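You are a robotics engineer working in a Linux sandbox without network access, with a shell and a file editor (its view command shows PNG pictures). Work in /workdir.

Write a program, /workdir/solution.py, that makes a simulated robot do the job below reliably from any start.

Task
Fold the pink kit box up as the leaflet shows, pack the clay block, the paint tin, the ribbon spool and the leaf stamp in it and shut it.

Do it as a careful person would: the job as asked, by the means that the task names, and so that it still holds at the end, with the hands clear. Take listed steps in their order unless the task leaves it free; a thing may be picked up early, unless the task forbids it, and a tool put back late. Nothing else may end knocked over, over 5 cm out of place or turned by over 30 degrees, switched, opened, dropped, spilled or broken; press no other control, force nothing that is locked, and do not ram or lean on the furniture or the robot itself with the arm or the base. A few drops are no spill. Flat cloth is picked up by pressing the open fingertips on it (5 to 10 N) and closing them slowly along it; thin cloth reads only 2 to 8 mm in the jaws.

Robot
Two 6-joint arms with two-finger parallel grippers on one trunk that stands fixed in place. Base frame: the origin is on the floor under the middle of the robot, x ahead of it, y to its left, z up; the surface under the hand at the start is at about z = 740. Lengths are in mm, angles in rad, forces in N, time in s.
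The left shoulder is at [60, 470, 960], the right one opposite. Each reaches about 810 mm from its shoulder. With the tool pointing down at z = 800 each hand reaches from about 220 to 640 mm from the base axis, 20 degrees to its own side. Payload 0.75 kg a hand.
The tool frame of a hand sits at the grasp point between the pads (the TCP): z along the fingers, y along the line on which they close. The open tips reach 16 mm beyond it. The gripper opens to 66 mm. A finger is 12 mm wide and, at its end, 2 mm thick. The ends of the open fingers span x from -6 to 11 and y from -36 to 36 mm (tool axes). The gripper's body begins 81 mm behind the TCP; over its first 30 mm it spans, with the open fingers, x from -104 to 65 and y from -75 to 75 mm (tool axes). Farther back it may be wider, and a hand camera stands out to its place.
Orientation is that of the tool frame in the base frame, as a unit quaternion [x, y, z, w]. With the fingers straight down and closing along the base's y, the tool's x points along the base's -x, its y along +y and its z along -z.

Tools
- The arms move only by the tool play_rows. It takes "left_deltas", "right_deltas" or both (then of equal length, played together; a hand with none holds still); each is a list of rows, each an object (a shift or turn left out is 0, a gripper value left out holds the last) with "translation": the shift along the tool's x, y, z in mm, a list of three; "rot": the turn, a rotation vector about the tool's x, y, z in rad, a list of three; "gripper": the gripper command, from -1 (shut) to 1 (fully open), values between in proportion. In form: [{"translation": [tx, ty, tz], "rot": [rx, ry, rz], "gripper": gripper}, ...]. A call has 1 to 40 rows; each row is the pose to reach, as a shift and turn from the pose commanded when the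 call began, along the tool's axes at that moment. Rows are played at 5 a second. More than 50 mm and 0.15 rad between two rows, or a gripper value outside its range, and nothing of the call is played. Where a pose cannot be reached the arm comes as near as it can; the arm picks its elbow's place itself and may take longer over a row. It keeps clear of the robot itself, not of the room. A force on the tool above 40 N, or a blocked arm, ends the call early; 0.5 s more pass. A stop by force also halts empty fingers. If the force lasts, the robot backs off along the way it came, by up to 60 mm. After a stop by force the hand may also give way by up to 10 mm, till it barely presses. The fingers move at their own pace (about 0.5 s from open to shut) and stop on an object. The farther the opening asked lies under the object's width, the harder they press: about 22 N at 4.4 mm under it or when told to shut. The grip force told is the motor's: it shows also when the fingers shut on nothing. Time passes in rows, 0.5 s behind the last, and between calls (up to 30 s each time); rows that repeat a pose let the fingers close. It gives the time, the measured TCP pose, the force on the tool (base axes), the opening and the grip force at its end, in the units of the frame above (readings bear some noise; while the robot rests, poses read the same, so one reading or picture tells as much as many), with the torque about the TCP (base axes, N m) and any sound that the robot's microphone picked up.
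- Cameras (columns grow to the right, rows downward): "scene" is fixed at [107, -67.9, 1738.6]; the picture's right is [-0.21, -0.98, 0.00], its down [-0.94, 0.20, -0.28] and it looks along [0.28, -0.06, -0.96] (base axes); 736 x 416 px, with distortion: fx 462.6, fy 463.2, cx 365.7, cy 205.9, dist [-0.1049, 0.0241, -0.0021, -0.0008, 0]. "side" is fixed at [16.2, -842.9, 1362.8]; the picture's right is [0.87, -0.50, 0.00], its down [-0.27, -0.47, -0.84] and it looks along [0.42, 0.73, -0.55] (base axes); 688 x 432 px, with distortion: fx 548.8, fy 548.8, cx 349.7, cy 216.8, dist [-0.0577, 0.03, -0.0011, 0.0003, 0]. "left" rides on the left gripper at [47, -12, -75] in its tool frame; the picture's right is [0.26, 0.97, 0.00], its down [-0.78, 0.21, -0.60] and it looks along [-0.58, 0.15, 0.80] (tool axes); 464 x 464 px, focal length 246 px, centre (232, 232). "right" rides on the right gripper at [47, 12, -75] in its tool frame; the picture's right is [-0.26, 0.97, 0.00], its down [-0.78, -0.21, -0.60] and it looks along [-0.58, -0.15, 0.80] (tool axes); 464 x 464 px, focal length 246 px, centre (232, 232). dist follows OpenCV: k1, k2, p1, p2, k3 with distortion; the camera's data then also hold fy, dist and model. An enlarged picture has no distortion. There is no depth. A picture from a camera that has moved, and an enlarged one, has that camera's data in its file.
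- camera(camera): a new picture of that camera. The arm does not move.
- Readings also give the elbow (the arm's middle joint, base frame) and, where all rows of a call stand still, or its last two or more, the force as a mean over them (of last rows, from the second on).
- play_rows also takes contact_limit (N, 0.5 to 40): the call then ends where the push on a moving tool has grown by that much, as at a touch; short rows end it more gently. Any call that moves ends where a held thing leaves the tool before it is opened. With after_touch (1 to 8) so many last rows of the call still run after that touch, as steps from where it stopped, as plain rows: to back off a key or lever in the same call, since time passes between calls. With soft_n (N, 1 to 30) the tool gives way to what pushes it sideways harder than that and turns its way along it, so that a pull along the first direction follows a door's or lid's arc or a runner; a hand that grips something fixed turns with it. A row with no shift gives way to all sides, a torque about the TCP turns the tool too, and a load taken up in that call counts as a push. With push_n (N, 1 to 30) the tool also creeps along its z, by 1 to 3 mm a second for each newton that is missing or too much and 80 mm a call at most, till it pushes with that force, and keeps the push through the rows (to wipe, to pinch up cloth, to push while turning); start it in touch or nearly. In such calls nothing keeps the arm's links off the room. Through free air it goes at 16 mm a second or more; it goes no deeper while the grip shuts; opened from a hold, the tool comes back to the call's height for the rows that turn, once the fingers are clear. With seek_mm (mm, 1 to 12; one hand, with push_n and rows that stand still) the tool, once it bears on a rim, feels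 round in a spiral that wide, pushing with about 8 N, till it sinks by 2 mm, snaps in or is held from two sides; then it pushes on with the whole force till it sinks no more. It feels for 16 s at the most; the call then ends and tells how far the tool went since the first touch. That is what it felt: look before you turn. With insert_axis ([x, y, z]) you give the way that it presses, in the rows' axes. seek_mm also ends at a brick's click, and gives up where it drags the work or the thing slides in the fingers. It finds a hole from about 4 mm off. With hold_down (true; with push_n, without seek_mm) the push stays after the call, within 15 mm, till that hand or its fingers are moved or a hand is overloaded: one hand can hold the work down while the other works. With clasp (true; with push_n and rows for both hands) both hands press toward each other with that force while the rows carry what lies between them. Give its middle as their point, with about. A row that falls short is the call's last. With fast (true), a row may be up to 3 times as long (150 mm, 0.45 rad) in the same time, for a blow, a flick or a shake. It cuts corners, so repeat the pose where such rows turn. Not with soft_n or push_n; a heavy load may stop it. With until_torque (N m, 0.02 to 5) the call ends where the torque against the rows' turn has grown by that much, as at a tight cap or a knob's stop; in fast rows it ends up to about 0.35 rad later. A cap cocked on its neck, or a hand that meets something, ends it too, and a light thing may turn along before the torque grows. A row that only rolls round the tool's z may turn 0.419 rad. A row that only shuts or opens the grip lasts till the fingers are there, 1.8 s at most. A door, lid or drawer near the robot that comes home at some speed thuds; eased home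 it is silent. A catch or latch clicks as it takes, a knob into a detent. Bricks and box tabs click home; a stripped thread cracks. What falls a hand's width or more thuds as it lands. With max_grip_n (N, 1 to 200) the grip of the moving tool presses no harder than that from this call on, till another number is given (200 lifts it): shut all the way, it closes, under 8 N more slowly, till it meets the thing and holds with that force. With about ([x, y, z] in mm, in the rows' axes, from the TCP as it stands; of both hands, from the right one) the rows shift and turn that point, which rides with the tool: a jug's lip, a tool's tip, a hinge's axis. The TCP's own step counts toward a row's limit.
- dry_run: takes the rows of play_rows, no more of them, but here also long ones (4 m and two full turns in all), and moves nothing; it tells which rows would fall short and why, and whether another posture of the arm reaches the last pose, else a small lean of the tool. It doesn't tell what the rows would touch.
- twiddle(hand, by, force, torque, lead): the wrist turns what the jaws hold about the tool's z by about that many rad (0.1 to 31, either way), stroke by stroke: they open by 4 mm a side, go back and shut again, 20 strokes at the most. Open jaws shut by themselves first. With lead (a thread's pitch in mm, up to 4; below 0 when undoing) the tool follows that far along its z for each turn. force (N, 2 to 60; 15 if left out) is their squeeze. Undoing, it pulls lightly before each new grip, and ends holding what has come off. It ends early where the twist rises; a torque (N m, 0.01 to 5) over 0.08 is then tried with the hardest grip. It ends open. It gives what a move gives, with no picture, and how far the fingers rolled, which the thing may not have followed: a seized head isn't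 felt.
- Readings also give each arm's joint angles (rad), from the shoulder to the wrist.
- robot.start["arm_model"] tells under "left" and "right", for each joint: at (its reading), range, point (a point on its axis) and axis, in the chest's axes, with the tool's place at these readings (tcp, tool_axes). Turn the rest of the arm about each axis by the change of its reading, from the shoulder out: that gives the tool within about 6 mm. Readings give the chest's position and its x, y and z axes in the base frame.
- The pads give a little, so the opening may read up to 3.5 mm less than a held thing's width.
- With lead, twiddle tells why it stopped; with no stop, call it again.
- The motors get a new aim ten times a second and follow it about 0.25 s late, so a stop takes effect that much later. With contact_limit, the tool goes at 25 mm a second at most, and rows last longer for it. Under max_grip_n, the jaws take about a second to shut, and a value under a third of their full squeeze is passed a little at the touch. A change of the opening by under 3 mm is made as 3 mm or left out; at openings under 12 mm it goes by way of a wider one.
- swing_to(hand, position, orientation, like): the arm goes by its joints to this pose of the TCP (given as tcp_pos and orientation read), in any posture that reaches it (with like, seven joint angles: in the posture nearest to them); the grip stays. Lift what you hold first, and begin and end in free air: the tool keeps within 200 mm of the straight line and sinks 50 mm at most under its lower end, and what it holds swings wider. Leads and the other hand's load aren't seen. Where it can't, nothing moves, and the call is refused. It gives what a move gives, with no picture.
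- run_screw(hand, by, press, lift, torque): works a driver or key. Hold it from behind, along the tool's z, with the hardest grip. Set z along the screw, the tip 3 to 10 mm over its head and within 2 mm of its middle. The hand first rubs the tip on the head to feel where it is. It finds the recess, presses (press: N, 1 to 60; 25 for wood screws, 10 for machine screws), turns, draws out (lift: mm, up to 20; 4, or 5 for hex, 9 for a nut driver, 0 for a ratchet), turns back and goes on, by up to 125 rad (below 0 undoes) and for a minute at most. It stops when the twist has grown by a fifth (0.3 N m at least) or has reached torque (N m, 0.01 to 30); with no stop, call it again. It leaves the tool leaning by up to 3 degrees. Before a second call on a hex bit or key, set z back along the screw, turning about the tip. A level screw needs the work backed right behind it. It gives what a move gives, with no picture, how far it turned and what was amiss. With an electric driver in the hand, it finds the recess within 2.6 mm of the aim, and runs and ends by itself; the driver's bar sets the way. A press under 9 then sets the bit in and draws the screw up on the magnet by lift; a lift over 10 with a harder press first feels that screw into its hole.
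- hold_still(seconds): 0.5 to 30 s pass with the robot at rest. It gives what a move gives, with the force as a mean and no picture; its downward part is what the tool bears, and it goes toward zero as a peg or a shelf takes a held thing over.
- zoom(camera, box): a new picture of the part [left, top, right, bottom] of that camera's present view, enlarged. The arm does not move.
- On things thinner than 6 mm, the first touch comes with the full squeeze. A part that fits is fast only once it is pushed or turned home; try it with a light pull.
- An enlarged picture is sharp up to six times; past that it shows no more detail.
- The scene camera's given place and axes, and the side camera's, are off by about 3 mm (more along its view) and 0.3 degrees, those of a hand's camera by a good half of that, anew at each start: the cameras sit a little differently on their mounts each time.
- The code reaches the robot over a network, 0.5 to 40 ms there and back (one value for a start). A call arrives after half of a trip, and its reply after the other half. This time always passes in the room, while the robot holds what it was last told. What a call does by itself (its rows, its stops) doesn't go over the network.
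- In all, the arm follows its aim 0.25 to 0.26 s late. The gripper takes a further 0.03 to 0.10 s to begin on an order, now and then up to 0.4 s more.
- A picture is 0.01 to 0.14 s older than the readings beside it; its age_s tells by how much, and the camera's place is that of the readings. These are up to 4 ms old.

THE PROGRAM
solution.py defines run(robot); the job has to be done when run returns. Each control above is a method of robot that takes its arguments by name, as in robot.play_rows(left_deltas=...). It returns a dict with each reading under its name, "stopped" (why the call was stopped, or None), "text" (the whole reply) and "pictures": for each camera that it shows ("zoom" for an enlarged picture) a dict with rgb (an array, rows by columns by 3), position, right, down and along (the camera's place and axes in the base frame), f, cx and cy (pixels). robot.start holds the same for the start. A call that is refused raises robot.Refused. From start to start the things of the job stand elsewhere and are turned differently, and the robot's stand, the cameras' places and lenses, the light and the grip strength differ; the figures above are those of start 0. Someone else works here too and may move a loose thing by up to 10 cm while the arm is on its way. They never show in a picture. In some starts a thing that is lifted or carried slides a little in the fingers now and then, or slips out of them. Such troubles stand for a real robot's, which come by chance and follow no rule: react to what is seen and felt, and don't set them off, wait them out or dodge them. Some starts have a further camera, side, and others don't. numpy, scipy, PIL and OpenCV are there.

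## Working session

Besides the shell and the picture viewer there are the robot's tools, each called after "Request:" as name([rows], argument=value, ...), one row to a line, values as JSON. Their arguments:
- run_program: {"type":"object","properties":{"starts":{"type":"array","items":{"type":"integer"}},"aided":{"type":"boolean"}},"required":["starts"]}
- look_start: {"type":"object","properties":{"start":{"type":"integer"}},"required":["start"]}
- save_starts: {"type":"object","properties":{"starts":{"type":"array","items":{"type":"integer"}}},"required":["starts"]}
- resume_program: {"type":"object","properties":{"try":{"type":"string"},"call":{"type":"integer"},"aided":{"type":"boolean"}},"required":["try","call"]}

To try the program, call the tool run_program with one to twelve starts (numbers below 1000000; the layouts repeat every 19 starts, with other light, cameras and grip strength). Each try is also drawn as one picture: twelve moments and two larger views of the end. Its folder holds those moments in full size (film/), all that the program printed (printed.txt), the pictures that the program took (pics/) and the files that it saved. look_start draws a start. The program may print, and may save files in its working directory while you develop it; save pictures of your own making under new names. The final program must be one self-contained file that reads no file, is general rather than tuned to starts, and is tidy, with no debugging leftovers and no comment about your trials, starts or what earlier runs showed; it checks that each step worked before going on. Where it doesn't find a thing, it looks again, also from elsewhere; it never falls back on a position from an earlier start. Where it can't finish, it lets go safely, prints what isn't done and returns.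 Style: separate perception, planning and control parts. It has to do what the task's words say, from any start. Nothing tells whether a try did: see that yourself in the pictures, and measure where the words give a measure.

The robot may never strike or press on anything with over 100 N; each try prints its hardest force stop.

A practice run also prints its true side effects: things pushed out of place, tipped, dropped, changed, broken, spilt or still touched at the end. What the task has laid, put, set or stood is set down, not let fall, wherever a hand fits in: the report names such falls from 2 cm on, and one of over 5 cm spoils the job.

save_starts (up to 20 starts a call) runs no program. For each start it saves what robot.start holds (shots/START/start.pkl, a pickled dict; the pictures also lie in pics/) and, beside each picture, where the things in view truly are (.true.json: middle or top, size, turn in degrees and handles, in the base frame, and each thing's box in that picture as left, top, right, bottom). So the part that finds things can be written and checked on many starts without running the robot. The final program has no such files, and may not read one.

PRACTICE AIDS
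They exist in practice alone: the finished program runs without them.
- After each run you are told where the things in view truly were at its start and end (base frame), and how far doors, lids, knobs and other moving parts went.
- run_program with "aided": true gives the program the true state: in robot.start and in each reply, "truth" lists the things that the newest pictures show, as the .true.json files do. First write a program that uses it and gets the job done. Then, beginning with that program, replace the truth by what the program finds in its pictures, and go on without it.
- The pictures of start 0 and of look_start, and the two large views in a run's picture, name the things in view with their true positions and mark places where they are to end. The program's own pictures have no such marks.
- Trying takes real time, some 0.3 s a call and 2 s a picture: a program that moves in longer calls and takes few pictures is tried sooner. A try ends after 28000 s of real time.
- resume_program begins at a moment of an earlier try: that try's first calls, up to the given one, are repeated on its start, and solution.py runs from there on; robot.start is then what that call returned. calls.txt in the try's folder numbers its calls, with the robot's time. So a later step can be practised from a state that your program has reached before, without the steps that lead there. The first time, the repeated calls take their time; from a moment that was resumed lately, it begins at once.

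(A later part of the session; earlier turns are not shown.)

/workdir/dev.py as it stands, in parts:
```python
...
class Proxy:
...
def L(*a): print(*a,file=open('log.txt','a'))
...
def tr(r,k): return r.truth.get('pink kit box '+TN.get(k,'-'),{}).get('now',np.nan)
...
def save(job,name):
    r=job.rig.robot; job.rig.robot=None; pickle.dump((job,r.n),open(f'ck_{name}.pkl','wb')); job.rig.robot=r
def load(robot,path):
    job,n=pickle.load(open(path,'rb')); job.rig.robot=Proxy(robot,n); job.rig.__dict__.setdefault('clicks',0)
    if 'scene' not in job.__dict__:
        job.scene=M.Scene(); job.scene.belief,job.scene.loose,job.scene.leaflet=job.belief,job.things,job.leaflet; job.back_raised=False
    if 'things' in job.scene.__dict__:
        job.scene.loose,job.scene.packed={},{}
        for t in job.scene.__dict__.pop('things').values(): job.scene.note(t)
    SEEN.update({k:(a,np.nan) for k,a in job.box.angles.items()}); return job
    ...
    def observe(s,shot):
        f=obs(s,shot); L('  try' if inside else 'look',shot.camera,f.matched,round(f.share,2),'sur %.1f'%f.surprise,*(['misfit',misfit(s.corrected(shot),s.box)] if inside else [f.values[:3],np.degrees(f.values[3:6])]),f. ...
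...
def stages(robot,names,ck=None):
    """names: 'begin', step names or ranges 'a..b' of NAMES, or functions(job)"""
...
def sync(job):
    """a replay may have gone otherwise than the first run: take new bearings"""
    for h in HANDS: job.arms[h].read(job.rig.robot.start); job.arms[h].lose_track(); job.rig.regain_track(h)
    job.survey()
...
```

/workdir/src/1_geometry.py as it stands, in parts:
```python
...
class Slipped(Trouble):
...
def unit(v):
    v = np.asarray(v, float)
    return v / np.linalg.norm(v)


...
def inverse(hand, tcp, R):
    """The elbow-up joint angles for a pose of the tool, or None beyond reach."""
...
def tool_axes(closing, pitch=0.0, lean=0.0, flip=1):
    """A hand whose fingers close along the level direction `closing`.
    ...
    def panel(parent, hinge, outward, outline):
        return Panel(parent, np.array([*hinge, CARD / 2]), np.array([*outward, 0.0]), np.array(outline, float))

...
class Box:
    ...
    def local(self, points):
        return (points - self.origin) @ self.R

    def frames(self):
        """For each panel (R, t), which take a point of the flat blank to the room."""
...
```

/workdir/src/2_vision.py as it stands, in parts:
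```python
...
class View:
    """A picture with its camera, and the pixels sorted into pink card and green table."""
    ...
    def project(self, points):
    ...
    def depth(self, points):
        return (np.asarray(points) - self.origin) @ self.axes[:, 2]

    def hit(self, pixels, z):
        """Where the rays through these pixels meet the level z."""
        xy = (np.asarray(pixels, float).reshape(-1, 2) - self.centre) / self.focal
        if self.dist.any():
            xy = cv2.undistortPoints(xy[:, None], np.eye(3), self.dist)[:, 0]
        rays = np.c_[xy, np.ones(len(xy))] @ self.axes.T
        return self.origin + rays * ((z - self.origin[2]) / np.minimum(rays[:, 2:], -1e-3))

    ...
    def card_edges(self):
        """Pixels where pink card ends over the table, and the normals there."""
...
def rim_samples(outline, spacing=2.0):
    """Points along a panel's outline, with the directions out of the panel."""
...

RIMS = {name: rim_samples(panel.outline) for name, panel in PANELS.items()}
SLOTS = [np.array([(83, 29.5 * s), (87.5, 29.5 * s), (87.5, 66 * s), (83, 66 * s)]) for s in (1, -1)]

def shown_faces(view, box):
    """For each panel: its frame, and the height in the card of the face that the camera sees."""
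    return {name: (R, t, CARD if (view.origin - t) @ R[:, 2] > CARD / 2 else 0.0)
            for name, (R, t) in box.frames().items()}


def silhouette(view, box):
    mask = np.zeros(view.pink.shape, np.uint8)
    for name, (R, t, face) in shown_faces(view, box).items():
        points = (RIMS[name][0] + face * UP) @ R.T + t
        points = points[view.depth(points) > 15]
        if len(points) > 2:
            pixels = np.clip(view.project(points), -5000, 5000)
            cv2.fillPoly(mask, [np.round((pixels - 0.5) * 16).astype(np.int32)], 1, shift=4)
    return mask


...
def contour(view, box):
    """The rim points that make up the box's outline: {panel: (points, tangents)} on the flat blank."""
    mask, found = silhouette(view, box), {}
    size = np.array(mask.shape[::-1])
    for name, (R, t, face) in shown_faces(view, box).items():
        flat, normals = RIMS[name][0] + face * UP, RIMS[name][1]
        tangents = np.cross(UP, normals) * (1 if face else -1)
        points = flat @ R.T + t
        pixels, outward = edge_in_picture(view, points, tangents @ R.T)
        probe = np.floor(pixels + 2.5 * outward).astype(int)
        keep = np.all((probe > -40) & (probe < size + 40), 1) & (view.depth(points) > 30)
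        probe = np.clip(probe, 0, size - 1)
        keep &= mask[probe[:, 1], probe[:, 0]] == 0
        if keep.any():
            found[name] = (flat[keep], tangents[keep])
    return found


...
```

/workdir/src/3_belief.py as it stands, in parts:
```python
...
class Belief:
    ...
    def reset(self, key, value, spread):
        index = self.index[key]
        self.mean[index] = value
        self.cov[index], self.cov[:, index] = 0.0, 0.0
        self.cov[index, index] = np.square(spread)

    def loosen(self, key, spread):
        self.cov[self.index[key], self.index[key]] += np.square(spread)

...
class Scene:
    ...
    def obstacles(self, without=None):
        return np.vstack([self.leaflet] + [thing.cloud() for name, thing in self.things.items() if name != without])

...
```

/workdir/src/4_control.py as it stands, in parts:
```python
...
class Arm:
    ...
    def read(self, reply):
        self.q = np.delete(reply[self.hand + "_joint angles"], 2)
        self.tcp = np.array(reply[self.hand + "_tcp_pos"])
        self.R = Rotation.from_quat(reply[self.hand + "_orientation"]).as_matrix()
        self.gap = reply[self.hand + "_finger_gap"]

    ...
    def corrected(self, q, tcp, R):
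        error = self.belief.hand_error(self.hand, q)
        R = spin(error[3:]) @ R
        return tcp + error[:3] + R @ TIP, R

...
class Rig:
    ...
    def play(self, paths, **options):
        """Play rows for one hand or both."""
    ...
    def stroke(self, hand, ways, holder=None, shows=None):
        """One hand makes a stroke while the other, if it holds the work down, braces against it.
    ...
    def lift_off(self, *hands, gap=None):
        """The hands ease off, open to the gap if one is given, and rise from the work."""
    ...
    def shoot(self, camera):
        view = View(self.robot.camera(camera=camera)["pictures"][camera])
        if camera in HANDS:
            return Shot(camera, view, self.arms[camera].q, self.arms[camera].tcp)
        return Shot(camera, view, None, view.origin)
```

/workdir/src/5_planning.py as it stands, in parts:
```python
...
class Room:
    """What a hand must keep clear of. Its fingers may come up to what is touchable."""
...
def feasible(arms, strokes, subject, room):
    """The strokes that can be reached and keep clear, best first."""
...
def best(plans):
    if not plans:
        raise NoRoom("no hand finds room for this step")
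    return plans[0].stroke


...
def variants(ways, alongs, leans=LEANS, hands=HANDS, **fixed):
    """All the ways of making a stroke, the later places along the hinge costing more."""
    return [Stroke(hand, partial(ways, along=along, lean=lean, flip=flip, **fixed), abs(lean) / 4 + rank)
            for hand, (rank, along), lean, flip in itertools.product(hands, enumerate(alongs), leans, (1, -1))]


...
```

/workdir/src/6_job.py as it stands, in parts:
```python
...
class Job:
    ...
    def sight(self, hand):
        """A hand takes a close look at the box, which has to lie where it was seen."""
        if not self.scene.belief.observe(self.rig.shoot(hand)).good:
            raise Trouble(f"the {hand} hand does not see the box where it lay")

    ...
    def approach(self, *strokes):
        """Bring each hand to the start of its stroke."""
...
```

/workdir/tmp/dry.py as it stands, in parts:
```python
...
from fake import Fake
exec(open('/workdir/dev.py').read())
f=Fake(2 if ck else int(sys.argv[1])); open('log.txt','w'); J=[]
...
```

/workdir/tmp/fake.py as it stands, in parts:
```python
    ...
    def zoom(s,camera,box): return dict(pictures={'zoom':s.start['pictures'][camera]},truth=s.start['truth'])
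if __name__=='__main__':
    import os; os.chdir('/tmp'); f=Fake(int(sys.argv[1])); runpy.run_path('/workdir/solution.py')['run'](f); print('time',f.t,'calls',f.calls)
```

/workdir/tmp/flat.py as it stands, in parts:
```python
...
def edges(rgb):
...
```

```bash
cd /workdir && for s in 0 1 3 4 5 6; do echo == $s; grep "^look" runs/059_start$s/log.txt | awk '{printf "%s:%s/%s ", substr($2,1,1),$3,$4}' | cut -c1-600; echo; done; ls runs/059_start3/pics | tail -22 | tr '\n' ' '
```

```text
== 0
l:1073/0.93 l:753/0.99 l:775/0.99 l:493/0.76 r:1025/0.95 r:574/0.75 r:742/0.79 r:644/0.79 l:639/0.56 r:495/0.99 l:582/0.87 r:623/0.72 l:356/0.55 l:361/0.56 l:452/0.78 l:456/0.81 l:283/0.85 r:250/0.77 l:485/0.67 r:275/0.77 r:465/0.79 l:271/0.97 l:410/0.96 l:481/0.89 r:402/0.97 r:132/0.89 r:119/0.84 r:82/0.85 

== 1
l:863/0.99 l:592/0.85 l:410/0.6 l:574/0.82 r:899/0.95 r:525/0.89 r:565/0.63 r:575/0.68 l:665/0.96 r:595/0.98 l:582/0.89 r:625/0.72 l:331/0.48 l:341/0.52 l:330/0.48 l:339/0.49 

== 3
l:938/0.96 l:587/0.98 l:426/0.81 l:533/0.85 r:522/0.99 r:721/0.94 r:597/0.63 r:616/0.68 l:329/0.55 l:316/0.52 l:317/0.52 l:301/0.5 

== 4
l:995/0.98 l:735/0.97 l:546/0.67 l:449/0.67 r:768/0.93 r:551/0.73 r:755/0.72 r:643/0.79 l:508/0.69 r:604/0.99 l:578/0.86 r:653/0.73 l:366/0.49 l:374/0.55 l:439/0.78 l:462/0.76 l:255/0.97 r:360/0.83 l:491/0.73 l:494/0.63 l:453/0.74 l:477/0.71 l:500/0.6 l:437/0.74 l:473/0.73 l:507/0.59 l:447/0.68 l:458/0.79 l:489/0.6 l:422/0.75 l:489/0.74 l:503/0.6 l:422/0.74 l:488/0.76 l:483/0.59 l:466/0.69 

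== 5
l:1155/0.97 l:936/0.99 l:543/1.0 l:502/0.99 r:560/0.99 r:564/0.93 r:752/0.69 r:680/0.85 l:942/0.98 r:617/0.99 l:564/0.91 l:636/0.78 l:216/0.47 l:215/0.46 l:223/0.48 

== 6
l:1108/0.92 l:700/0.73 l:420/0.9 l:934/0.8 r:990/0.99 r:620/0.97 r:769/0.75 r:672/0.77 l:1017/0.89 r:599/0.99 l:605/0.9 l:666/0.7 r:599/0.72 l:374/0.48 l:393/0.51 l:407/0.58 l:422/0.71 l:464/0.75 l:393/0.76 r:378/0.88 l:553/0.71 l:577/0.63 l:508/0.75 l:536/0.73 l:580/0.62 l:503/0.72 l:507/0.72 l:566/0.62 l:503/0.74 l:544/0.7 l:548/0.67 l:497/0.7 l:533/0.69 l:563/0.62 l:485/0.77 l:544/0.74 l:571/0.65 l:517/0.74 

104_right.json 104_right.png 108_scene.json 108_scene.png 112_left.json 112_left.png 115_left.json 115_left.png 116_right.json 116_right.png 119_scene.json 119_scene.png 123_left.json 123_left.png 126_left.json 126_left.png 127_right.json 127_right.png 130_scene.json 130_scene.png 131_scene.json 131_scene.png 
```

```bash
cd /workdir && cat > tmp/edges.py <<'EOF'
import sys,json,glob
exec(open('/workdir/dev.py').read())
from PIL import Image
def loadview(p):
    d=json.load(open(p.replace('.png','.json'))); d['rgb']=np.array(Image.open(p).convert('RGB')); return View(d)
if __name__=='__main__':
    outs=[]
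    for p in sys.argv[1:]:
        v=loadview(p); im=v.rgb.copy(); m=(im*0.5).astype(np.uint8); m[v.green]=(0,120,0); m[v.pink]=(200,100,160)
        e,_=v.card_edges(); e=np.clip(e.astype(int),0,im.shape[0]-1); m[e[:,1],e[:,0]]=(255,255,0); outs.append(np.vstack([im,m]))
    Image.fromarray(np.hstack(outs)).save('/tmp/e.png')
EOF
ls runs/059_start5/pics | grep left.png | tail -4; ls runs/059_start1/pics | grep left.png | tail -3; cat runs/059_start3/pics/123_left.json | head -c 600
```

```text
153_left.png
156_left.png
164_left.png
167_left.png
176_left.png
184_left.png
187_left.png
{"position": [233.4, -8.9, 895.0], "right": [-0.5362, 0.8097, -0.2386], "down": [0.6214, 0.57, 0.5377], "along": [0.5713, 0.14, -0.8088], "f": 245.5, "cx": 232.0, "cy": 232.0, "age_s": 0.055}
```

```bash
cd /workdir && python3 tmp/edges.py runs/059_start3/pics/123_left.png runs/059_start5/pics/164_left.png runs/059_start1/pics/184_left.png
```

```text
(no output)
```

View /tmp/e.png

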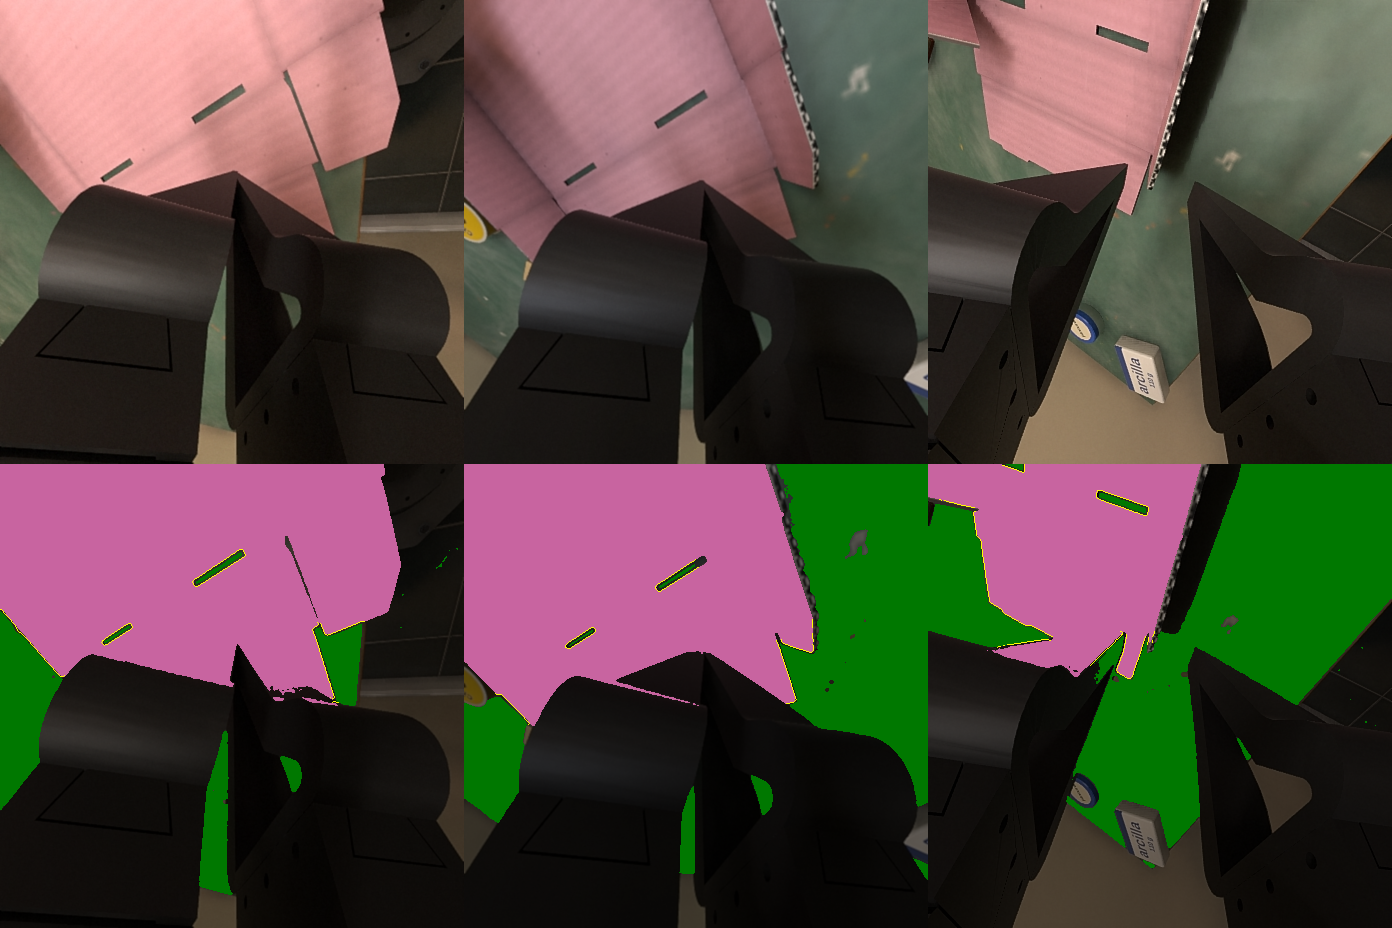

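```bash
cd /workdir && grep -n "SLOTS" src/*.py; python3 - <<'EOF'
from PIL import Image
a=Image.open('runs/059_start3/pics/123_left.png').crop((90,70,260,190)).resize((680,480),Image.BICUBIC)
b=Image.open('runs/059_start1/pics/184_left.png').crop((130,0,300,120)).resize((680,480),Image.BICUBIC)
o=Image.new('RGB',(1360,480)); o.paste(a,(0,0)); o.paste(b,(680,0)); o.save('/tmp/e.png')
EOF
sed -n 1,175p src/1_geometry.py
```

```text
src/2_vision.py:95:SLOTS = [np.array([(83, 29.5 * s), (87.5, 29.5 * s), (87.5, 66 * s), (83, 66 * s)]) for s in (1, -1)]
"""Fold the pink kit box, pack the four things in it and shut it.

Parts: geometry (arms, hands, box), perception, control, planning, the job.
Lengths are in mm and forces in N; hinge angles and leans are in degrees.
"""
import contextlib
import copy
import itertools
from collections import namedtuple
from functools import partial

import cv2
import numpy as np
from scipy import ndimage
from scipy.spatial import cKDTree
from scipy.spatial.distance import cdist
from scipy.spatial.transform import Rotation

# ======================================================================== geometry

UP = np.array([0.0, 0.0, 1.0])
NO_FORCE, NOTHING = np.zeros(3), np.zeros((0, 3))
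TABLE_Z = 740.0
ALONG, ACROSS = np.array([[1.0, 1.0, 0.0], [1.0, -1.0, 0.0]]) / np.sqrt(2)  # the table's own axes
TABLE_EDGE, WALL = 145.0, 628.0  # across the table to its left edge, and along it to the wall behind
CHEST = 170.0                    # how far the robot's chest plate stands out over the table
LEAFLET_LEAN = np.radians(25)
HANDS = ("left", "right")
OTHER = {"left": "right", "right": "left"}


class Trouble(Exception):
    """A step did not work."""


class NoRoom(Trouble):
    """No plan for a step is within reach and clear of things."""


class Slipped(Trouble):
    """What was between the fingers has left them."""


def unit(v):
    v = np.asarray(v, float)
    return v / np.linalg.norm(v)


def spin(rotvec):
    return cv2.Rodrigues(np.asarray(rotvec, float))[0]


def turn(axis, degrees):
    return spin(np.asarray(axis, float) * np.radians(degrees))


def rotvec(R):
    return Rotation.from_matrix(R).as_rotvec()


def heading(degrees):
    return np.array([np.cos(np.radians(degrees)), np.sin(np.radians(degrees)), 0.0])


def steps(first, last, most):
    """Evenly spaced values after `first` up to `last`, at most `most` apart."""
    return np.linspace(first, last, max(1, int(np.ceil(abs(last - first) / most))) + 1)[1:]


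def on_table(along, across, height=0.0):
    return along * ALONG + across * ACROSS + (TABLE_Z + height) * UP


# ---- arms: shoulder swivel, shoulder, elbow and a three-axis wrist

SHOULDER = {"left": np.array([60.0, 470.0, 960.0]), "right": np.array([60.0, -470.0, 960.0])}
MIRROR = {"left": -1.0, "right": 1.0}
UPPER_ARM = np.array([59.55, 0.0, 300.0])
FOREARM, WRIST_TO_TCP = 300.0, 200.0
TOOL_IN_FLANGE = np.array([[0.0, 0.0, 1.0], [0.0, 1.0, 0.0], [-1.0, 0.0, 0.0]])
JOINT_LOW = np.array([-3.0, -1.75, 0.45, -2.6, 0.2, -2.95])
JOINT_HIGH = np.array([3.0, 1.17, 3.0, 2.6, 2.1, 2.95])
TIP = np.array([3.0, 0.0, 16.0])  # midway between the fingertips, in tool axes
OPEN = 66.0

Posture = namedtuple("Posture", "tcp R jacobian elbow wrist")


def forward(hand, q):
    m, shoulder = MIRROR[hand], SHOULDER[hand]
    R1 = spin([0, 0, m * q[0]])
    R2 = R1 @ spin([0, q[1], 0])
    R3 = R2 @ spin([0, q[2] - np.pi / 2, 0])
    R4 = R3 @ spin([m * q[3], 0, 0])
    R5 = R4 @ spin([0, q[4], 0])
    R = R5 @ spin([m * q[5], 0, 0]) @ TOOL_IN_FLANGE
    elbow = shoulder + R2 @ UPPER_ARM
    wrist = elbow + FOREARM * R3[:, 0]
    tcp = wrist + WRIST_TO_TCP * R[:, 2]
    axes = np.array([m * UP, R1[:, 1], R1[:, 1], m * R3[:, 0], R4[:, 1], m * R5[:, 0]])
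    arms = tcp - np.array([shoulder, shoulder, elbow, wrist, wrist, wrist])
    return Posture(tcp, R, np.vstack([np.cross(axes, arms).T, axes.T]), elbow, wrist)


def inverse(hand, tcp, R):
    """The elbow-up joint angles for a pose of the tool, or None beyond reach."""
    m, upper = MIRROR[hand], np.linalg.norm(UPPER_ARM)
    bend = np.arctan2(UPPER_ARM[0], UPPER_ARM[2])
    d = tcp - WRIST_TO_TCP * R[:, 2] - SHOULDER[hand]
    span, swivel = np.linalg.norm(d), np.arctan2(d[1], d[0])
    if not 50 < span < upper + FOREARM:
        return None
    q2 = (np.arctan2(np.hypot(d[0], d[1]), d[2]) - bend
          - np.arccos((upper ** 2 + span ** 2 - FOREARM ** 2) / (2 * upper * span)))
    q3 = np.pi + bend - np.arccos((upper ** 2 + FOREARM ** 2 - span ** 2) / (2 * upper * FOREARM))
    M = (spin([0, 0, swivel]) @ spin([0, q2 + q3 - np.pi / 2, 0])).T @ R @ TOOL_IN_FLANGE.T
    return np.array([m * swivel, q2, q3, m * np.arctan2(M[1, 0], -M[2, 0]),
                     np.arccos(np.clip(M[0, 0], -1, 1)), m * np.arctan2(M[0, 1], M[0, 2])])


def comfortable(q):
    return q is not None and bool(np.all(q > JOINT_LOW) and np.all(q < JOINT_HIGH))


def tool_axes(closing, pitch=0.0, lean=0.0, flip=1):
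    """A hand whose fingers close along the level direction `closing`.

    Pitch makes the fingers point that way, lean tips them about the closing line,
    and flip chooses the side of the hand camera.
    """
    side = np.cross(closing, UP)
    y = turn(side, pitch) @ closing
    z = turn(y, lean) @ turn(side, pitch) @ -UP
    return np.column_stack([np.cross(flip * y, z), flip * y, z])


# ---- the hand and forearm as spheres (x, y, z, radius), for keeping clear of things

FINGER_BALLS = np.array([[3, 1.5, 12, 4], [3, 4, 0, 7], [2, 8, -18, 12], [13, 14, -42, 14],
                         [-13, 14, -42, 14], [14, 14, -62, 14], [-14, 14, -62, 14]], float)
BODY_BALLS = np.array([[0, -54, -90, 25], [0, -20, -92, 28], [0, 20, -92, 28], [0, 54, -90, 25],
                       [47, 0, -84, 22], [-45, 0, -112, 24], [-82, 0, -115, 30],
                       [0, 0, -125, 40], [0, 0, -165, 38], [0, 0, -200, 42]], float)


def balls(hand, q, gap):
    """Centres and radii of the spheres; the fingers' come first."""
    posture = forward(hand, q)
    finger = FINGER_BALLS + [0, gap / 2, 0, 0]
    local = np.vstack([finger, finger * [1, -1, 1, 1], BODY_BALLS])
    forearm = np.linspace(posture.wrist, posture.elbow, 7)[1:]
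    return (np.vstack([posture.tcp + local[:, :3] @ posture.R.T, forearm]),
            np.r_[local[:, 3], np.full(len(forearm), 38.0)])


# ---- the box. In its own axes u runs to the front wall and v to the left of that.

CARD = 2.8
SIGN = {"+": 1, "-": -1}  # marks the panels on the left and on the right
Panel = namedtuple("Panel", "parent hinge outward outline")


def box_panels():
    def across(half):
        return half + [(u, -v) for u, v in half[::-1]]

    def panel(parent, hinge, outward, outline):
        return Panel(parent, np.array([*hinge, CARD / 2]), np.array([*outward, 0.0]), np.array(outline, float))

    panels = {
        "base": panel(None, (0, 0), (1, 0), across([(91.5, 86.5), (-91.5, 86.5)])),
        "front": panel("base", (91.5, 0), (1, 0), across([(140, 88), (98, 88), (91.5, 86.5)])),
        "top": panel("front", (140, 0), (1, 0), across([(147, 84.5), (140, 84.5)])),
        "inner": panel("top", (147, 0), (1, 0), across([(193, 29.5), (196, 31.5), (196, 62), (193, 64),
                                                        (193, 81), (147, 84)])),
```

View /tmp/e.png

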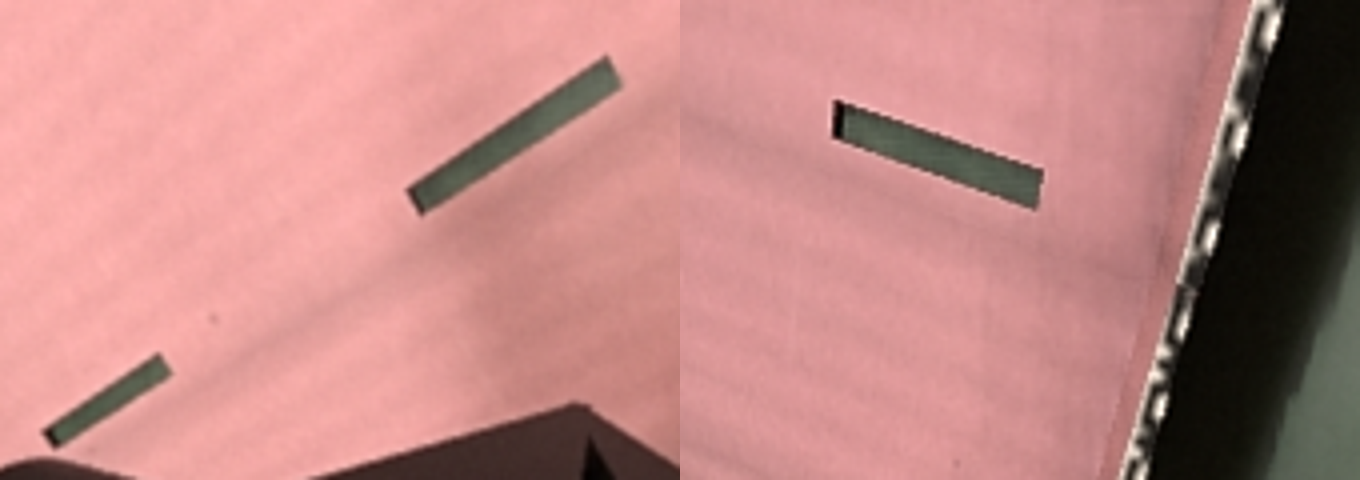

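```bash
cd /workdir && python3 - <<'EOF'
import re
p='src/2_vision.py'; s=open(p).read()
old=s[s.index('RIMS = {name'):s.index('def shown_faces')]
new='''SLOTS = [np.array([(83, 29.5 * s), (87.5, 29.5 * s), (87.5, 66 * s), (83, 66 * s)]) for s in (1, -1)]
RIMS = {name: [rim_samples(panel.outline)] for name, panel in PANELS.items()}
RIMS["base"] += [(points, -normals) for points, normals in map(rim_samples, SLOTS)]


'''
s=s.replace(old,new)
s=s.replace('''        points = (RIMS[name][0] + face * UP) @ R.T + t
        points = points[view.depth(points) > 15]
        if len(points) > 2:
            pixels = np.clip(view.project(points), -5000, 5000)
            cv2.fillPoly(mask, [np.round((pixels - 0.5) * 16).astype(np.int32)], 1, shift=4)
''','''        loops = [(points + face * UP) @ R.T + t for points, _ in RIMS[name]]
        loops = [np.clip(view.project(points[view.depth(points) > 15]), -5000, 5000) for points in loops]
        cv2.fillPoly(mask, [np.round((loop - 0.5) * 16).astype(np.int32) for loop in loops if len(loop) > 2], 1, shift=4)
''')
s=s.replace('''        flat, normals = RIMS[name][0] + face * UP, RIMS[name][1]
        tangents = np.cross(UP, normals) * (1 if face else -1)
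''','''        flat, normals = map(np.vstack, zip(*RIMS[name]))
        flat, tangents = flat + face * UP, np.cross(UP, normals) * (1 if face else -1)
''')
open(p,'w').write(s)
EOF
cat >> tmp/edges.py <<'EOF'
def loadshot(p):
    v=loadview(p); cam=p.split('_')[-1][:-4]
    if cam not in HANDS: return Shot(cam,v,None,v.origin)
    m=1 if cam=='left' else -1
    A=np.column_stack([unit([.26*m,.97,0]),unit([-.78,.21*m,-.6]),unit([-.58,.15*m,.8])]); U,_,V=np.linalg.svd(v.axes@A.T); R=U@V
    tcp=v.origin-R@[47,-12*m,-75]; return Shot(cam,v,inverse(cam,tcp,R),tcp)
def overlay(view,box):
    im=cv2.resize(view.rgb,None,fx=2,fy=2,interpolation=cv2.INTER_CUBIC); fr=box.frames()
    for n,(p,_) in contour(view,box).items():
        for x,y in view.project(p@fr[n][0].T+fr[n][1]): cv2.circle(im,(int(2*x),int(2*y)),1,(0,255,255),-1)
    return im
EOF
cat > tmp/t_slots.py <<'EOF'
__name__='x'; exec(open('/workdir/tmp/edges.py').read())
M.L=L=lambda *a:None
import cv2
outs=[]
for run,ck,pic in (('059_start3','begin','123_left'),('059_start5','side+','164_left'),('059_start1','fear-','184_left')):
    job,_=pickle.load(open(f'/workdir/runs/{run}/ck_{ck}.pkl','rb')); b=job.scene.belief; sh=loadshot(f'/workdir/runs/{run}/pics/{pic}.png'); b.loosen('box',[3,3,1.5])
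    f=b.observe(sh); print(f.matched,f.share,f.surprise,f.values); v=b.corrected(sh); outs.append(overlay(v,b.box)[:500])
    e,n=v.card_edges(); loc=b.box.local(v.hit(e,742.8)); k=(abs(loc[:,0]-85.2)<5)&(abs(abs(loc[:,1])-48)<24); d=b.box.local(v.hit(e+0.5*n,742.8))-loc
    for sg in (1,-1):
        kk=k&(loc[:,1]*sg>0)
        print(sg,[ (round(np.median(loc[kk&(d[:,a]*s>1.5*abs(d[:,1-a])),a]),1) if (kk&(d[:,a]*s>1.5*abs(d[:,1-a]))).any() else None) for a in (0,1) for s in (1,-1)])
Image.fromarray(np.hstack(outs)).resize((1856,333)).save('/tmp/e.png')
EOF
cd /tmp && python3 /workdir/tmp/t_slots.py
```

```text
579 0.9682274247491639 0.3567323082860118 [-0.1  0.   0.2 -0.  -0.  -0.   0.5 -0.5  0. ]
1 [np.float64(83.1), np.float64(87.3), np.float64(29.8), np.float64(66.0)]
-1 [np.float64(83.2), np.float64(87.3), np.float64(-64.4), np.float64(-29.4)]
461 0.987152034261242 2.0257698987095933 [-0.3 -0.9 -0.1 -0.  -0.   0.  -2.3  4.9 -0.9  0.6  0. ]
1 [np.float64(83.3), np.float64(87.4), np.float64(29.9), None]
-1 [np.float64(83.3), np.float64(87.3), np.float64(-64.7), np.float64(-29.7)]
531 0.7651296829971181 0.9261808946027975 [-0.3  0.4 -0.5 -0.   0.  -0.   0.6 -0.7  0.   0.1 -0.  -4.7]
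1 [np.float64(83.1), np.float64(87.5), np.float64(29.3), np.float64(65.6)]
-1 [None, np.float64(87.5), None, np.float64(-29.6)]
```

```bash
cd /workdir && for s in 0 4 6; do echo == $s; awk '/STAGE roll/,/STAGE bear-/' runs/059_start$s/log.txt | grep -v "try\|thing" | sed 's/  */ /g; s/side[+-]=[0-9]* //g; s/frontE[+-]=[0-9]* //g' | cut -c1-150 | awk '/gap [0-9]\.[0-9] .*inner=10/{f=1} f' | head -32; done
```

```text
== 0
#217 left n=10 tip [323.8 265.2] z73.7 miss [-1. 0.9 -2.3] gap 0.0 front=90 top=78 inner=101
look left 485 0.67 sur 1.8 [ 0.2 -0.1 -0.1] [ 0. 0. -0.1] [-0.3 0.7 0.3 0.8 -0.2 -0.1 -0.5 -0.2 1.7 -0.1] 
#219 left n=3 tip [322.8 264.7] z57.2 miss [-1.3 -0.4 -1.8] gap 0.0 front=90 top=78 inner=101
 [220] heard: click, click
#220 left n=13 tip [322.2 265.7] z76.5 miss [-1.1 -1.5 0.5] gap 0.0 front=89 top=89 inner=90
chose True 4 {'side+': 90, 'side-': 91, 'front ear+': 90, 'front ear-': 90, 'front': 97, 'top': 75, 'inner': 104}
#222 left n=10 tip [439. 26.7] z171.9 miss [-0.7 1.5 1.9] gap 66.1 front=89 top=89 inner=90
chose True 5 {'side+': 86, 'side-': 91, 'front ear+': 90, 'front ear-': 90, 'front': 89, 'top': 75, 'inner': 104}
roll cpu4 #223 t=440 box [232.7 293.9] 42.6 err [ 1.3 -2.3 -0.4] front=90/89 top=86/89 inner=93/90 side+=89/89 side-=89/89 frontE+=90/90 frontE-=90/90
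STAGE bear-
== 4
#212 left n=10 tip [324.8 259.2] z74.5 miss [-0.2 2.1 -1.5] gap 0.0 front=90 top=70 inner=108
look left 491 0.73 sur 1.8 [0.2 0. 0. ] [ 0. 0. -0.1] [-0.4 1. 0.4 1.1 -0.2 0. 0.3 -0.5 4.4 0.7] 
#214 left n=3 tip [323.8 258.8] z57.4 miss [-0.2 0.3 -1.6] gap 0.0 front=90 top=70 inner=108
#215 left n=13 tip [323.2 259.3] z77.3 miss [-0.3 -0.4 1.3] gap 0.0 front=90 top=70 inner=108
#216 left n=4 tip [322.5 289. ] z75.3 miss [ 0.6 0.8 -0.7] gap 0.0 front=90 top=70 inner=108
look left 494 0.63 sur 1.2 [-0.1 -0.5 0.5] [-0. 0. -0.] [-0. 0.4 0.1 0.5 0.7 0. 0.6 0.6 -0. 0.2] 
#218 left n=3 tip [321.7 288.3] z57.0 miss [-0.4 0.3 -2. ] gap 0.0 front=90 top=70 inner=108
#219 left n=13 tip [321.6 287.9] z75.5 miss [-0.7 0.5 -0.5] gap 0.0 front=90 top=70 inner=108
#220 left n=4 tip [326.5 248.2] z75.3 miss [-0. 0.8 -0.7] gap 0.0 front=90 top=70 inner=108
look left 453 0.74 sur 1.0 [-0.2 0.4 0.2] [-0. -0. 0.] [ 0. -0.1 -0. 0.2 -0.3 0. 0.5 0.1 -0.2 0.1] 
#222 left n=3 tip [326.1 249.1] z57.6 miss [ 0.2 -0.1 -1.4] gap 0.0 front=90 top=70 inner=108
#223 left n=13 tip [328.2 249.3] z76.7 miss [1.9 1.3 0.7] gap 0.0 front=90 top=70 inner=108
chose True 4 {'side+': 89, 'side-': 94, 'front ear+': 90, 'front ear-': 89, 'front': 97, 'top': 75, 'inner': 104}
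#225 left n=9 tip [439.3 29.7] z170.8 miss [ 1.6 -0.4 0.8] gap 65.8 front=90 top=70 inner=108
chose True 5 {'side+': 88, 'side-': 91, 'front ear+': 90, 'front ear-': 90, 'front': 90, 'top': 75, 'inner': 104}
#227 left n=10 tip [320.2 262.5] z75.1 miss [-0.8 0.4 -0.9] gap 0.0 front=90 top=70 inner=108
look left 477 0.71 sur 2.9 [0.7 0.6 0.3] [ 0. 0.1 -0.2] [-1.1 0.6 0.6 1.4 2.8 0. -2.6 -1. 0. 0. ] 
#229 left n=3 tip [319.1 261. ] z57.0 miss [-0.7 -0.3 -2. ] gap 0.0 front=90 top=70 inner=108
#230 left n=13 tip [319.2 261.5] z76.4 miss [-0.3 -0.7 0.4] gap 0.0 front=90 top=70 inner=107
#231 left n=4 tip [317.6 290.8] z75.7 miss [-0.3 0.3 -0.3] gap 0.0 front=90 top=70 inner=107
look left 500 0.6 sur 3.1 [-0. -0.6 0.2] [ 0. 0. -0.1] [ 2.5 2.8 0.1 5.2 11.5 10.6 1.1 1. 0.7 -1.5] 
#233 left n=3 tip [322.6 289.5] z56.4 miss [-0.1 1.9 -2.6] gap 0.0 front=90 top=70 inner=107
#234 left n=13 tip [323.3 290.3] z76.1 miss [1. 1.8 0.1] gap 0.0 front=90 top=70 inner=107
#235 left n=4 tip [325.6 249.7] z76.0 miss [-0.9 0.9 0. ] gap 0.0 front=90 top=70 inner=107
look left 437 0.74 sur 2.1 [-0.2 0.2 0.1] [ 0. -0. -0.] [ 0.1 0.1 0. 0.2 -1.8 -1.2 0.5 -0.1 -0.3 0.3] 
#237 left n=3 tip [325.8 250.9] z57.9 miss [ 0. 0. -1.1] gap 0.0 front=90 top=70 inner=107
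#238 left n=13 tip [327.4 251.1] z76.6 miss [1.3 1. 0.6] gap 0.0 front=90 top=70 inner=107
chose True 4 {'side+': 88, 'side-': 93, 'front ear+': 90, 'front ear-': 89, 'front': 97, 'top': 75, 'inner': 104}
#240 left n=9 tip [439. 29.6] z170.2 miss [ 1.4 -0.5 0.2] gap 65.9 front=90 top=70 inner=107
chose True 5 {'side+': 89, 'side-': 91, 'front ear+': 90, 'front ear-': 90, 'front': 90, 'top': 75, 'inner': 104}
#242 left n=10 tip [320.1 263.6] z74.8 miss [-0.9 0.1 -1.2] gap 0.0 front=90 top=70 inner=107
look left 473 0.73 sur 2.8 [0.7 0.6 0.3] [ 0. 0.1 -0.2] [-1. 0.5 0.5 1.4 2.7 0. -3.6 -0.9 0. 0. ] 
== 6
#222 left n=8 tip [319. 246.2] z10.2 miss [3.3 1.6 2.2] gap 8.4 right n=8 tip [179.3 363.2] z9.8 miss [ 0.3 -4. 1.5] gap 39.5 front=90 top=72 inner=10
#223 left n=8 tip [320.6 250.6] z86.6 miss [ 4.3 -2. 12.6] gap 30.4 front=90 top=70 inner=108
#224 right n=11 tip [182.2 364.8] z83.1 miss [3.1 1.4 9.1] gap 54.0 front=90 top=70 inner=108
chose True 4 {'side+': 87, 'side-': 89, 'front ear+': 88, 'front ear-': 90, 'front': 96, 'top': 80, 'inner': 109}
#228 left n=9 tip [437.2 28.8] z169.0 miss [-0.6 -1.2 -1. ] gap 65.9 front=90 top=70 inner=108
#230 right n=12 tip [-85.6 452.8] z241.2 miss [-0.3 -0.7 1.2] gap 65.9 front=90 top=70 inner=108
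chose True 5 {'side+': 87, 'side-': 88, 'front ear+': 88, 'front ear-': 90, 'front': 96, 'top': 80, 'inner': 109}
#232 left n=10 tip [322.3 261.8] z75.0 miss [-1.4 0.4 -1. ] gap 0.0 front=90 top=70 inner=108
look left 553 0.71 sur 1.0 [-0.1 -0.2 -0.1] [-0. 0. -0.] [ 0.3 0.7 0.1 1. -0.3 -0.2 0. -0.1 2.8 0.4] 
#234 left n=3 tip [322.5 261. ] z57.2 miss [-1.9 0.3 -1.8] gap 0.0 front=90 top=70 inner=108
#235 left n=13 tip [322.7 262.9] z75.8 miss [-0.5 -0.9 -0.2] gap 0.0 front=90 top=70 inner=107
#236 left n=4 tip [322. 292.5] z75.1 miss [ 0.6 0.7 -0.9] gap 0.0 front=90 top=70 inner=107
look left 577 0.63 sur 0.9 [-0.4 -0.1 0.2] [-0. 0. 0.] [ 0.2 0.2 -0. 0.5 -0.6 0.4 0.4 0.3 0.2 0.2] 
#238 left n=3 tip [322. 291.7] z59.4 miss [-0.2 1.1 0.4] gap 0.0 front=90 top=70 inner=107
#239 left n=13 tip [321.5 291.6] z74.9 miss [-0.6 0.8 -1.1] gap 0.0 front=90 top=70 inner=107
#240 left n=4 tip [326.6 252.9] z75.8 miss [ 0.5 0.2 -0.2] gap 0.0 front=90 top=70 inner=107
look left 508 0.75 sur 1.7 [-0.6 0.5 0.3] [-0. 0. 0.1] [ 0.2 -0. -0.1 0.2 0.1 -0.1 0.6 0.1 -0.1 0.1] 
#242 left n=3 tip [327.4 253.6] z57.9 miss [ 1.2 0.3 -1.1] gap 0.0 front=90 top=70 inner=107
#243 left n=13 tip [327.8 251. ] z76.3 miss [-0.4 2.4 0.3] gap 0.0 front=90 top=70 inner=107
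chose True 4 {'side+': 88, 'side-': 89, 'front ear+': 90, 'front ear-': 90, 'front': 95, 'top': 75, 'inner': 104}
#245 left n=9 tip [439.2 27.7] z169.1 miss [ 0.1 1. -0.9] gap 65.9 front=90 top=70 inner=107
chose True 5 {'side+': 88, 'side-': 86, 'front ear+': 88, 'front ear-': 90, 'front': 95, 'top': 76, 'inner': 104}
#247 left n=10 tip [320.6 261.5] z74.1 miss [-2.7 -0.1 -1.9] gap 0.0 front=90 top=70 inner=107
look left 536 0.73 sur 0.4 [0. 0.1 0. ] [-0. 0. 0.] [ 0.1 -0.1 -0. 0.3 -0. 0. -0. 0.1 -1. 0. ] 
#249 left n=3 tip [320.9 262.9] z57.4 miss [-1.7 -0.7 -1.6] gap 0.0 front=90 top=70 inner=107
#250 left n=13 tip [320.1 262.8] z76.9 miss [-2.4 -1.3 0.9] gap 0.0 front=90 top=70 inner=107
#251 left n=4 tip [321. 292.9] z73.9 miss [ 0.3 1.2 -2.1] gap 0.0 front=90 top=70 inner=107
look left 580 0.62 sur 1.6 [-0.2 -0.1 0.3] [-0. 0. 0.1] [ 1.1 0.9 -0.1 1.9 0.3 0. 0.3 0.8 2.5 0.9] 
#253 left n=3 tip [323.4 292.2] z57.8 miss [ 0.3 2.6 -1.2] gap 0.0 front=90 top=70 inner=107
#254 left n=13 tip [323.3 292.4] z75.2 miss [ 0.3 2.4 -0.8] gap 0.0 front=90 top=70 inner=107
#255 left n=4 tip [326.8 253.7] z75.3 miss [ 0.2 0.5 -0.7] gap 0.0 front=90 top=70 inner=107
look left 503 0.72 sur 1.6 [-0.5 0.5 0.3] [-0. -0. 0.1] [ 0.3 -0.2 -0.1 0.2 -0.7 0. 0.3 0.4 0.1 0.1] 
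```

```bash
cd /workdir && for s in 0 4 6; do echo == $s; awk '/STAGE roll/,/chose/' runs/059_start$s/log.txt | grep "^#" | sed 's/  */ /g; s/right n=.*gap [0-9.]* //' | cut -c1-190 | tail -9; done; ls runs/059_start4/pics | sed -n '/^2[3-6].*png/p' | tr '\n' ' '; grep -n "" runs/059_start4/calls.txt | sed -n 200,214p | cut -c1-120
```

```text
== 0
#201 left n=2 tip [302.7 243.1] z18.3 miss [-0.1 -0.6 2. ] gap 38.5 side-=90 side+=90 frontE-=90 frontE+=90 front=89 top=97 inner=41
#202 left n=1 tip [302. 241.3] z15.2 miss [-1.9 -1.6 0.9] gap 38.5 side-=90 side+=90 frontE-=90 frontE+=90 front=89 top=97 inner=43
#203 left n=2 tip [302.3 242.9] z13.3 miss [-1.7 -3.9 3.1] gap 38.5 side-=90 side+=90 frontE-=90 frontE+=90 front=89 top=97 inner=45
#204 left n=2 tip [305.2 242.1] z10.3 miss [-0.4 -3.1 4.5] gap 38.5 side-=90 side+=90 frontE-=90 frontE+=90 front=89 top=97 inner=51
#205 left n=1 tip [302.8 239. ] z5.2 miss [-3.7 -2.9 0.8] gap 38.8 side-=90 side+=90 frontE-=90 frontE+=90 front=88 top=96 inner=51
#206 left n=1 tip [302.6 239. ] z6.0 miss [-5.6 -3. -0.1] gap 37.4 side-=90 side+=90 frontE-=90 frontE+=90 front=88 top=96 inner=48
#207 left n=8 tip [318.2 245.2] z14.7 miss [5. 0.7 6.7] gap 10.8 side-=89 side+=88 frontE-=90 frontE+=90 front=90 top=70 inner=107 back=2
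#208 left n=7 tip [319.6 249.5] z89.2 miss [ 4. -2.1 15.2] gap 29.7 side-=89 side+=88 frontE-=90 frontE+=90 front=90 top=78 inner=102
#209 side-=89 side+=89 frontE-=90 frontE+=90 front=90 top=78 inner=101
== 4
#196 left n=2 tip [302.6 239. ] z14.3 miss [ 0.8 3.6 -6.2] gap 37.2 side-=90 side+=90 frontE-=90 frontE+=90 front=90 top=98 inner=41
#197 left n=2 tip [302.7 238.3] z11.2 miss [ 0.5 -0.5 0.6] gap 37.2 side-=90 side+=90 frontE-=90 frontE+=90 front=90 top=98 inner=44
#198 left n=3 tip [302.7 237.7] z10.4 miss [-1.3 3.1 -6.5] gap 37.1 side-=90 side+=90 frontE-=90 frontE+=90 front=90 top=98 inner=45
#199 left n=1 tip [302.4 237.1] z11.8 miss [-3.5 2.4 -2.5] gap 37.7 side-=90 side+=90 frontE-=90 frontE+=90 front=90 top=97 inner=45
#200 left n=1 tip [302.7 241.2] z12.5 miss [-2.5 -0.9 0.5] gap 37.2 side-=90 side+=90 frontE-=90 frontE+=90 front=90 top=97 inner=45
#201 left n=1 tip [305.3 241.2] z8.6 miss [ 0.6 0.2 -0. ] gap 36.8 side-=90 side+=90 frontE-=90 frontE+=90 front=90 top=97 inner=50
#202 left n=8 tip [317. 242.4] z13.9 miss [ 3.7 -1. 5.9] gap 9.5 side-=89 side+=88 frontE-=90 frontE+=90 front=90 top=69 inner=109
#203 left n=8 tip [320.1 247.4] z87.2 miss [ 5.7 -1.3 13.2] gap 30.4 side-=88 side+=88 frontE-=90 frontE+=90 front=90 top=70 inner=108
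#204 side-=88 side+=88 frontE-=90 frontE+=90 front=90 top=70 inner=108
== 6
#216 left n=1 tip [302.5 243.9] z14.0 miss [-1.2 -0.8 -1.3] gap 36.5 side-=90 side+=90 frontE-=90 frontE+=90 front=90 top=97 inner=46
#217 left n=1 tip [302.4 244.4] z13.8 miss [-1.9 -2.7 1.8] gap 36.5 side-=90 side+=90 frontE-=90 frontE+=90 front=90 top=97 inner=46
#218 left n=1 tip [304. 244.3] z12.5 miss [-1.7 -3.2 2.2] gap 36.3 side-=90 side+=90 frontE-=90 frontE+=90 front=90 top=98 inner=48
#219 left n=1 tip [305.7 244.7] z10.6 miss [-0.5 -3.2 4.2] gap 36.3 side-=90 side+=90 frontE-=90 frontE+=90 front=90 top=98 inner=52
#220 left n=1 tip [304.4 242. ] z5.5 miss [-2.7 -2.6 0.7] gap 36.3 side-=90 side+=90 frontE-=90 frontE+=90 front=90 top=97 inner=52
#221 left n=1 tip [303.9 240.9] z5.7 miss [-5. -1.9 -0.6] gap 36.5 side-=90 side+=90 frontE-=90 frontE+=90 front=89 top=96 inner=52
#222 left n=8 tip [319. 246.2] z10.2 miss [3.3 1.6 2.2] gap 8.4 side-=89 side+=88 frontE-=90 frontE+=90 front=90 top=72 inner=108
#223 left n=8 tip [320.6 250.6] z86.6 miss [ 4.3 -2. 12.6] gap 30.4 side-=88 side+=88 frontE-=90 frontE+=90 front=90 top=70 inner=108
#224 side-=88 side+=88 frontE-=90 frontE+=90 front=90 top=70 inner=108
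238_left.png 239_right.png 245_scene.png 247_left.png 251_left.png 255_left.png 258_left.png 260_scene.png 262_left.png 266_left.png 200:200 416.6 s play_rows
201:201 417.7 s play_rows
202:202 420.0 s play_rows
203:203 422.3 s play_rows
204:204 425.1 s play_rows
205:205 425.1 s camera
206:206 425.1 s camera
207:207 426.6 s swing_to
208:208 428.9 s play_rows
209:209 429.6 s swing_to
210:210 432.5 s play_rows
211:211 432.5 s camera
212:212 436.0 s play_rows
213:213 436.0 s camera
214:214 437.2 s play_rows
```

```bash
cd /workdir && cat > solution.py <<'EOF'
exec(open('/workdir/dev.py').read())
def rolled(job):
    for k,a in ROLLED.items(): job.scene.belief.reset(k,a,3)
    sync(job)
def pinch(job):
    def ways(box,along,lean,flip):
        R,tip=tool_axes(box.u,0,lean,flip),box.at(87,along,4+6*abs(np.sin(np.radians(lean))))
        return [Way(tip+70*UP,R,30),Way(tip+8*UP,R,30,step=15),Way(tip,R,30,step=4,firm=EVERY_WAY)]
    s=best(feasible(job.arms,variants(ways,(0,20,-20),(0,10,-10)),job.box,Room(job.scene.obstacles())))
    job.approach(s); job.sight(s.hand); w=s.ways(job.box); A=job.arms[s.hand]; L('T',s.hand,s.ways.keywords)
    job.rig.stroke(s.hand,w)
    for g in (10,14,18,200):
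        job.rig.play({s.hand:[A.aim._replace(gap=0)]*8},max_grip_n=g); job.rig.shoot('scene'); r=job.rig.robot
        L('T grip',g,r.last.get(s.hand+'_gripper_force'),A.gap,job.box.local(A.tip),tr(r,'front'),tr(r,'top'),tr(r,'inner'))
        job.rig.play({s.hand:[A.aim._replace(gap=26)]*5}); job.rig.shoot('scene')
        L('T open',job.box.local(A.tip),tr(r,'front'),tr(r,'top'),tr(r,'inner'))
    job.rig.lift_off(s.hand)
def run(robot):
    job=stages(robot,[rolled,pinch],'/workdir/runs/059_start4/ck_front.pkl')
EOF
```

```text
(no output)
```

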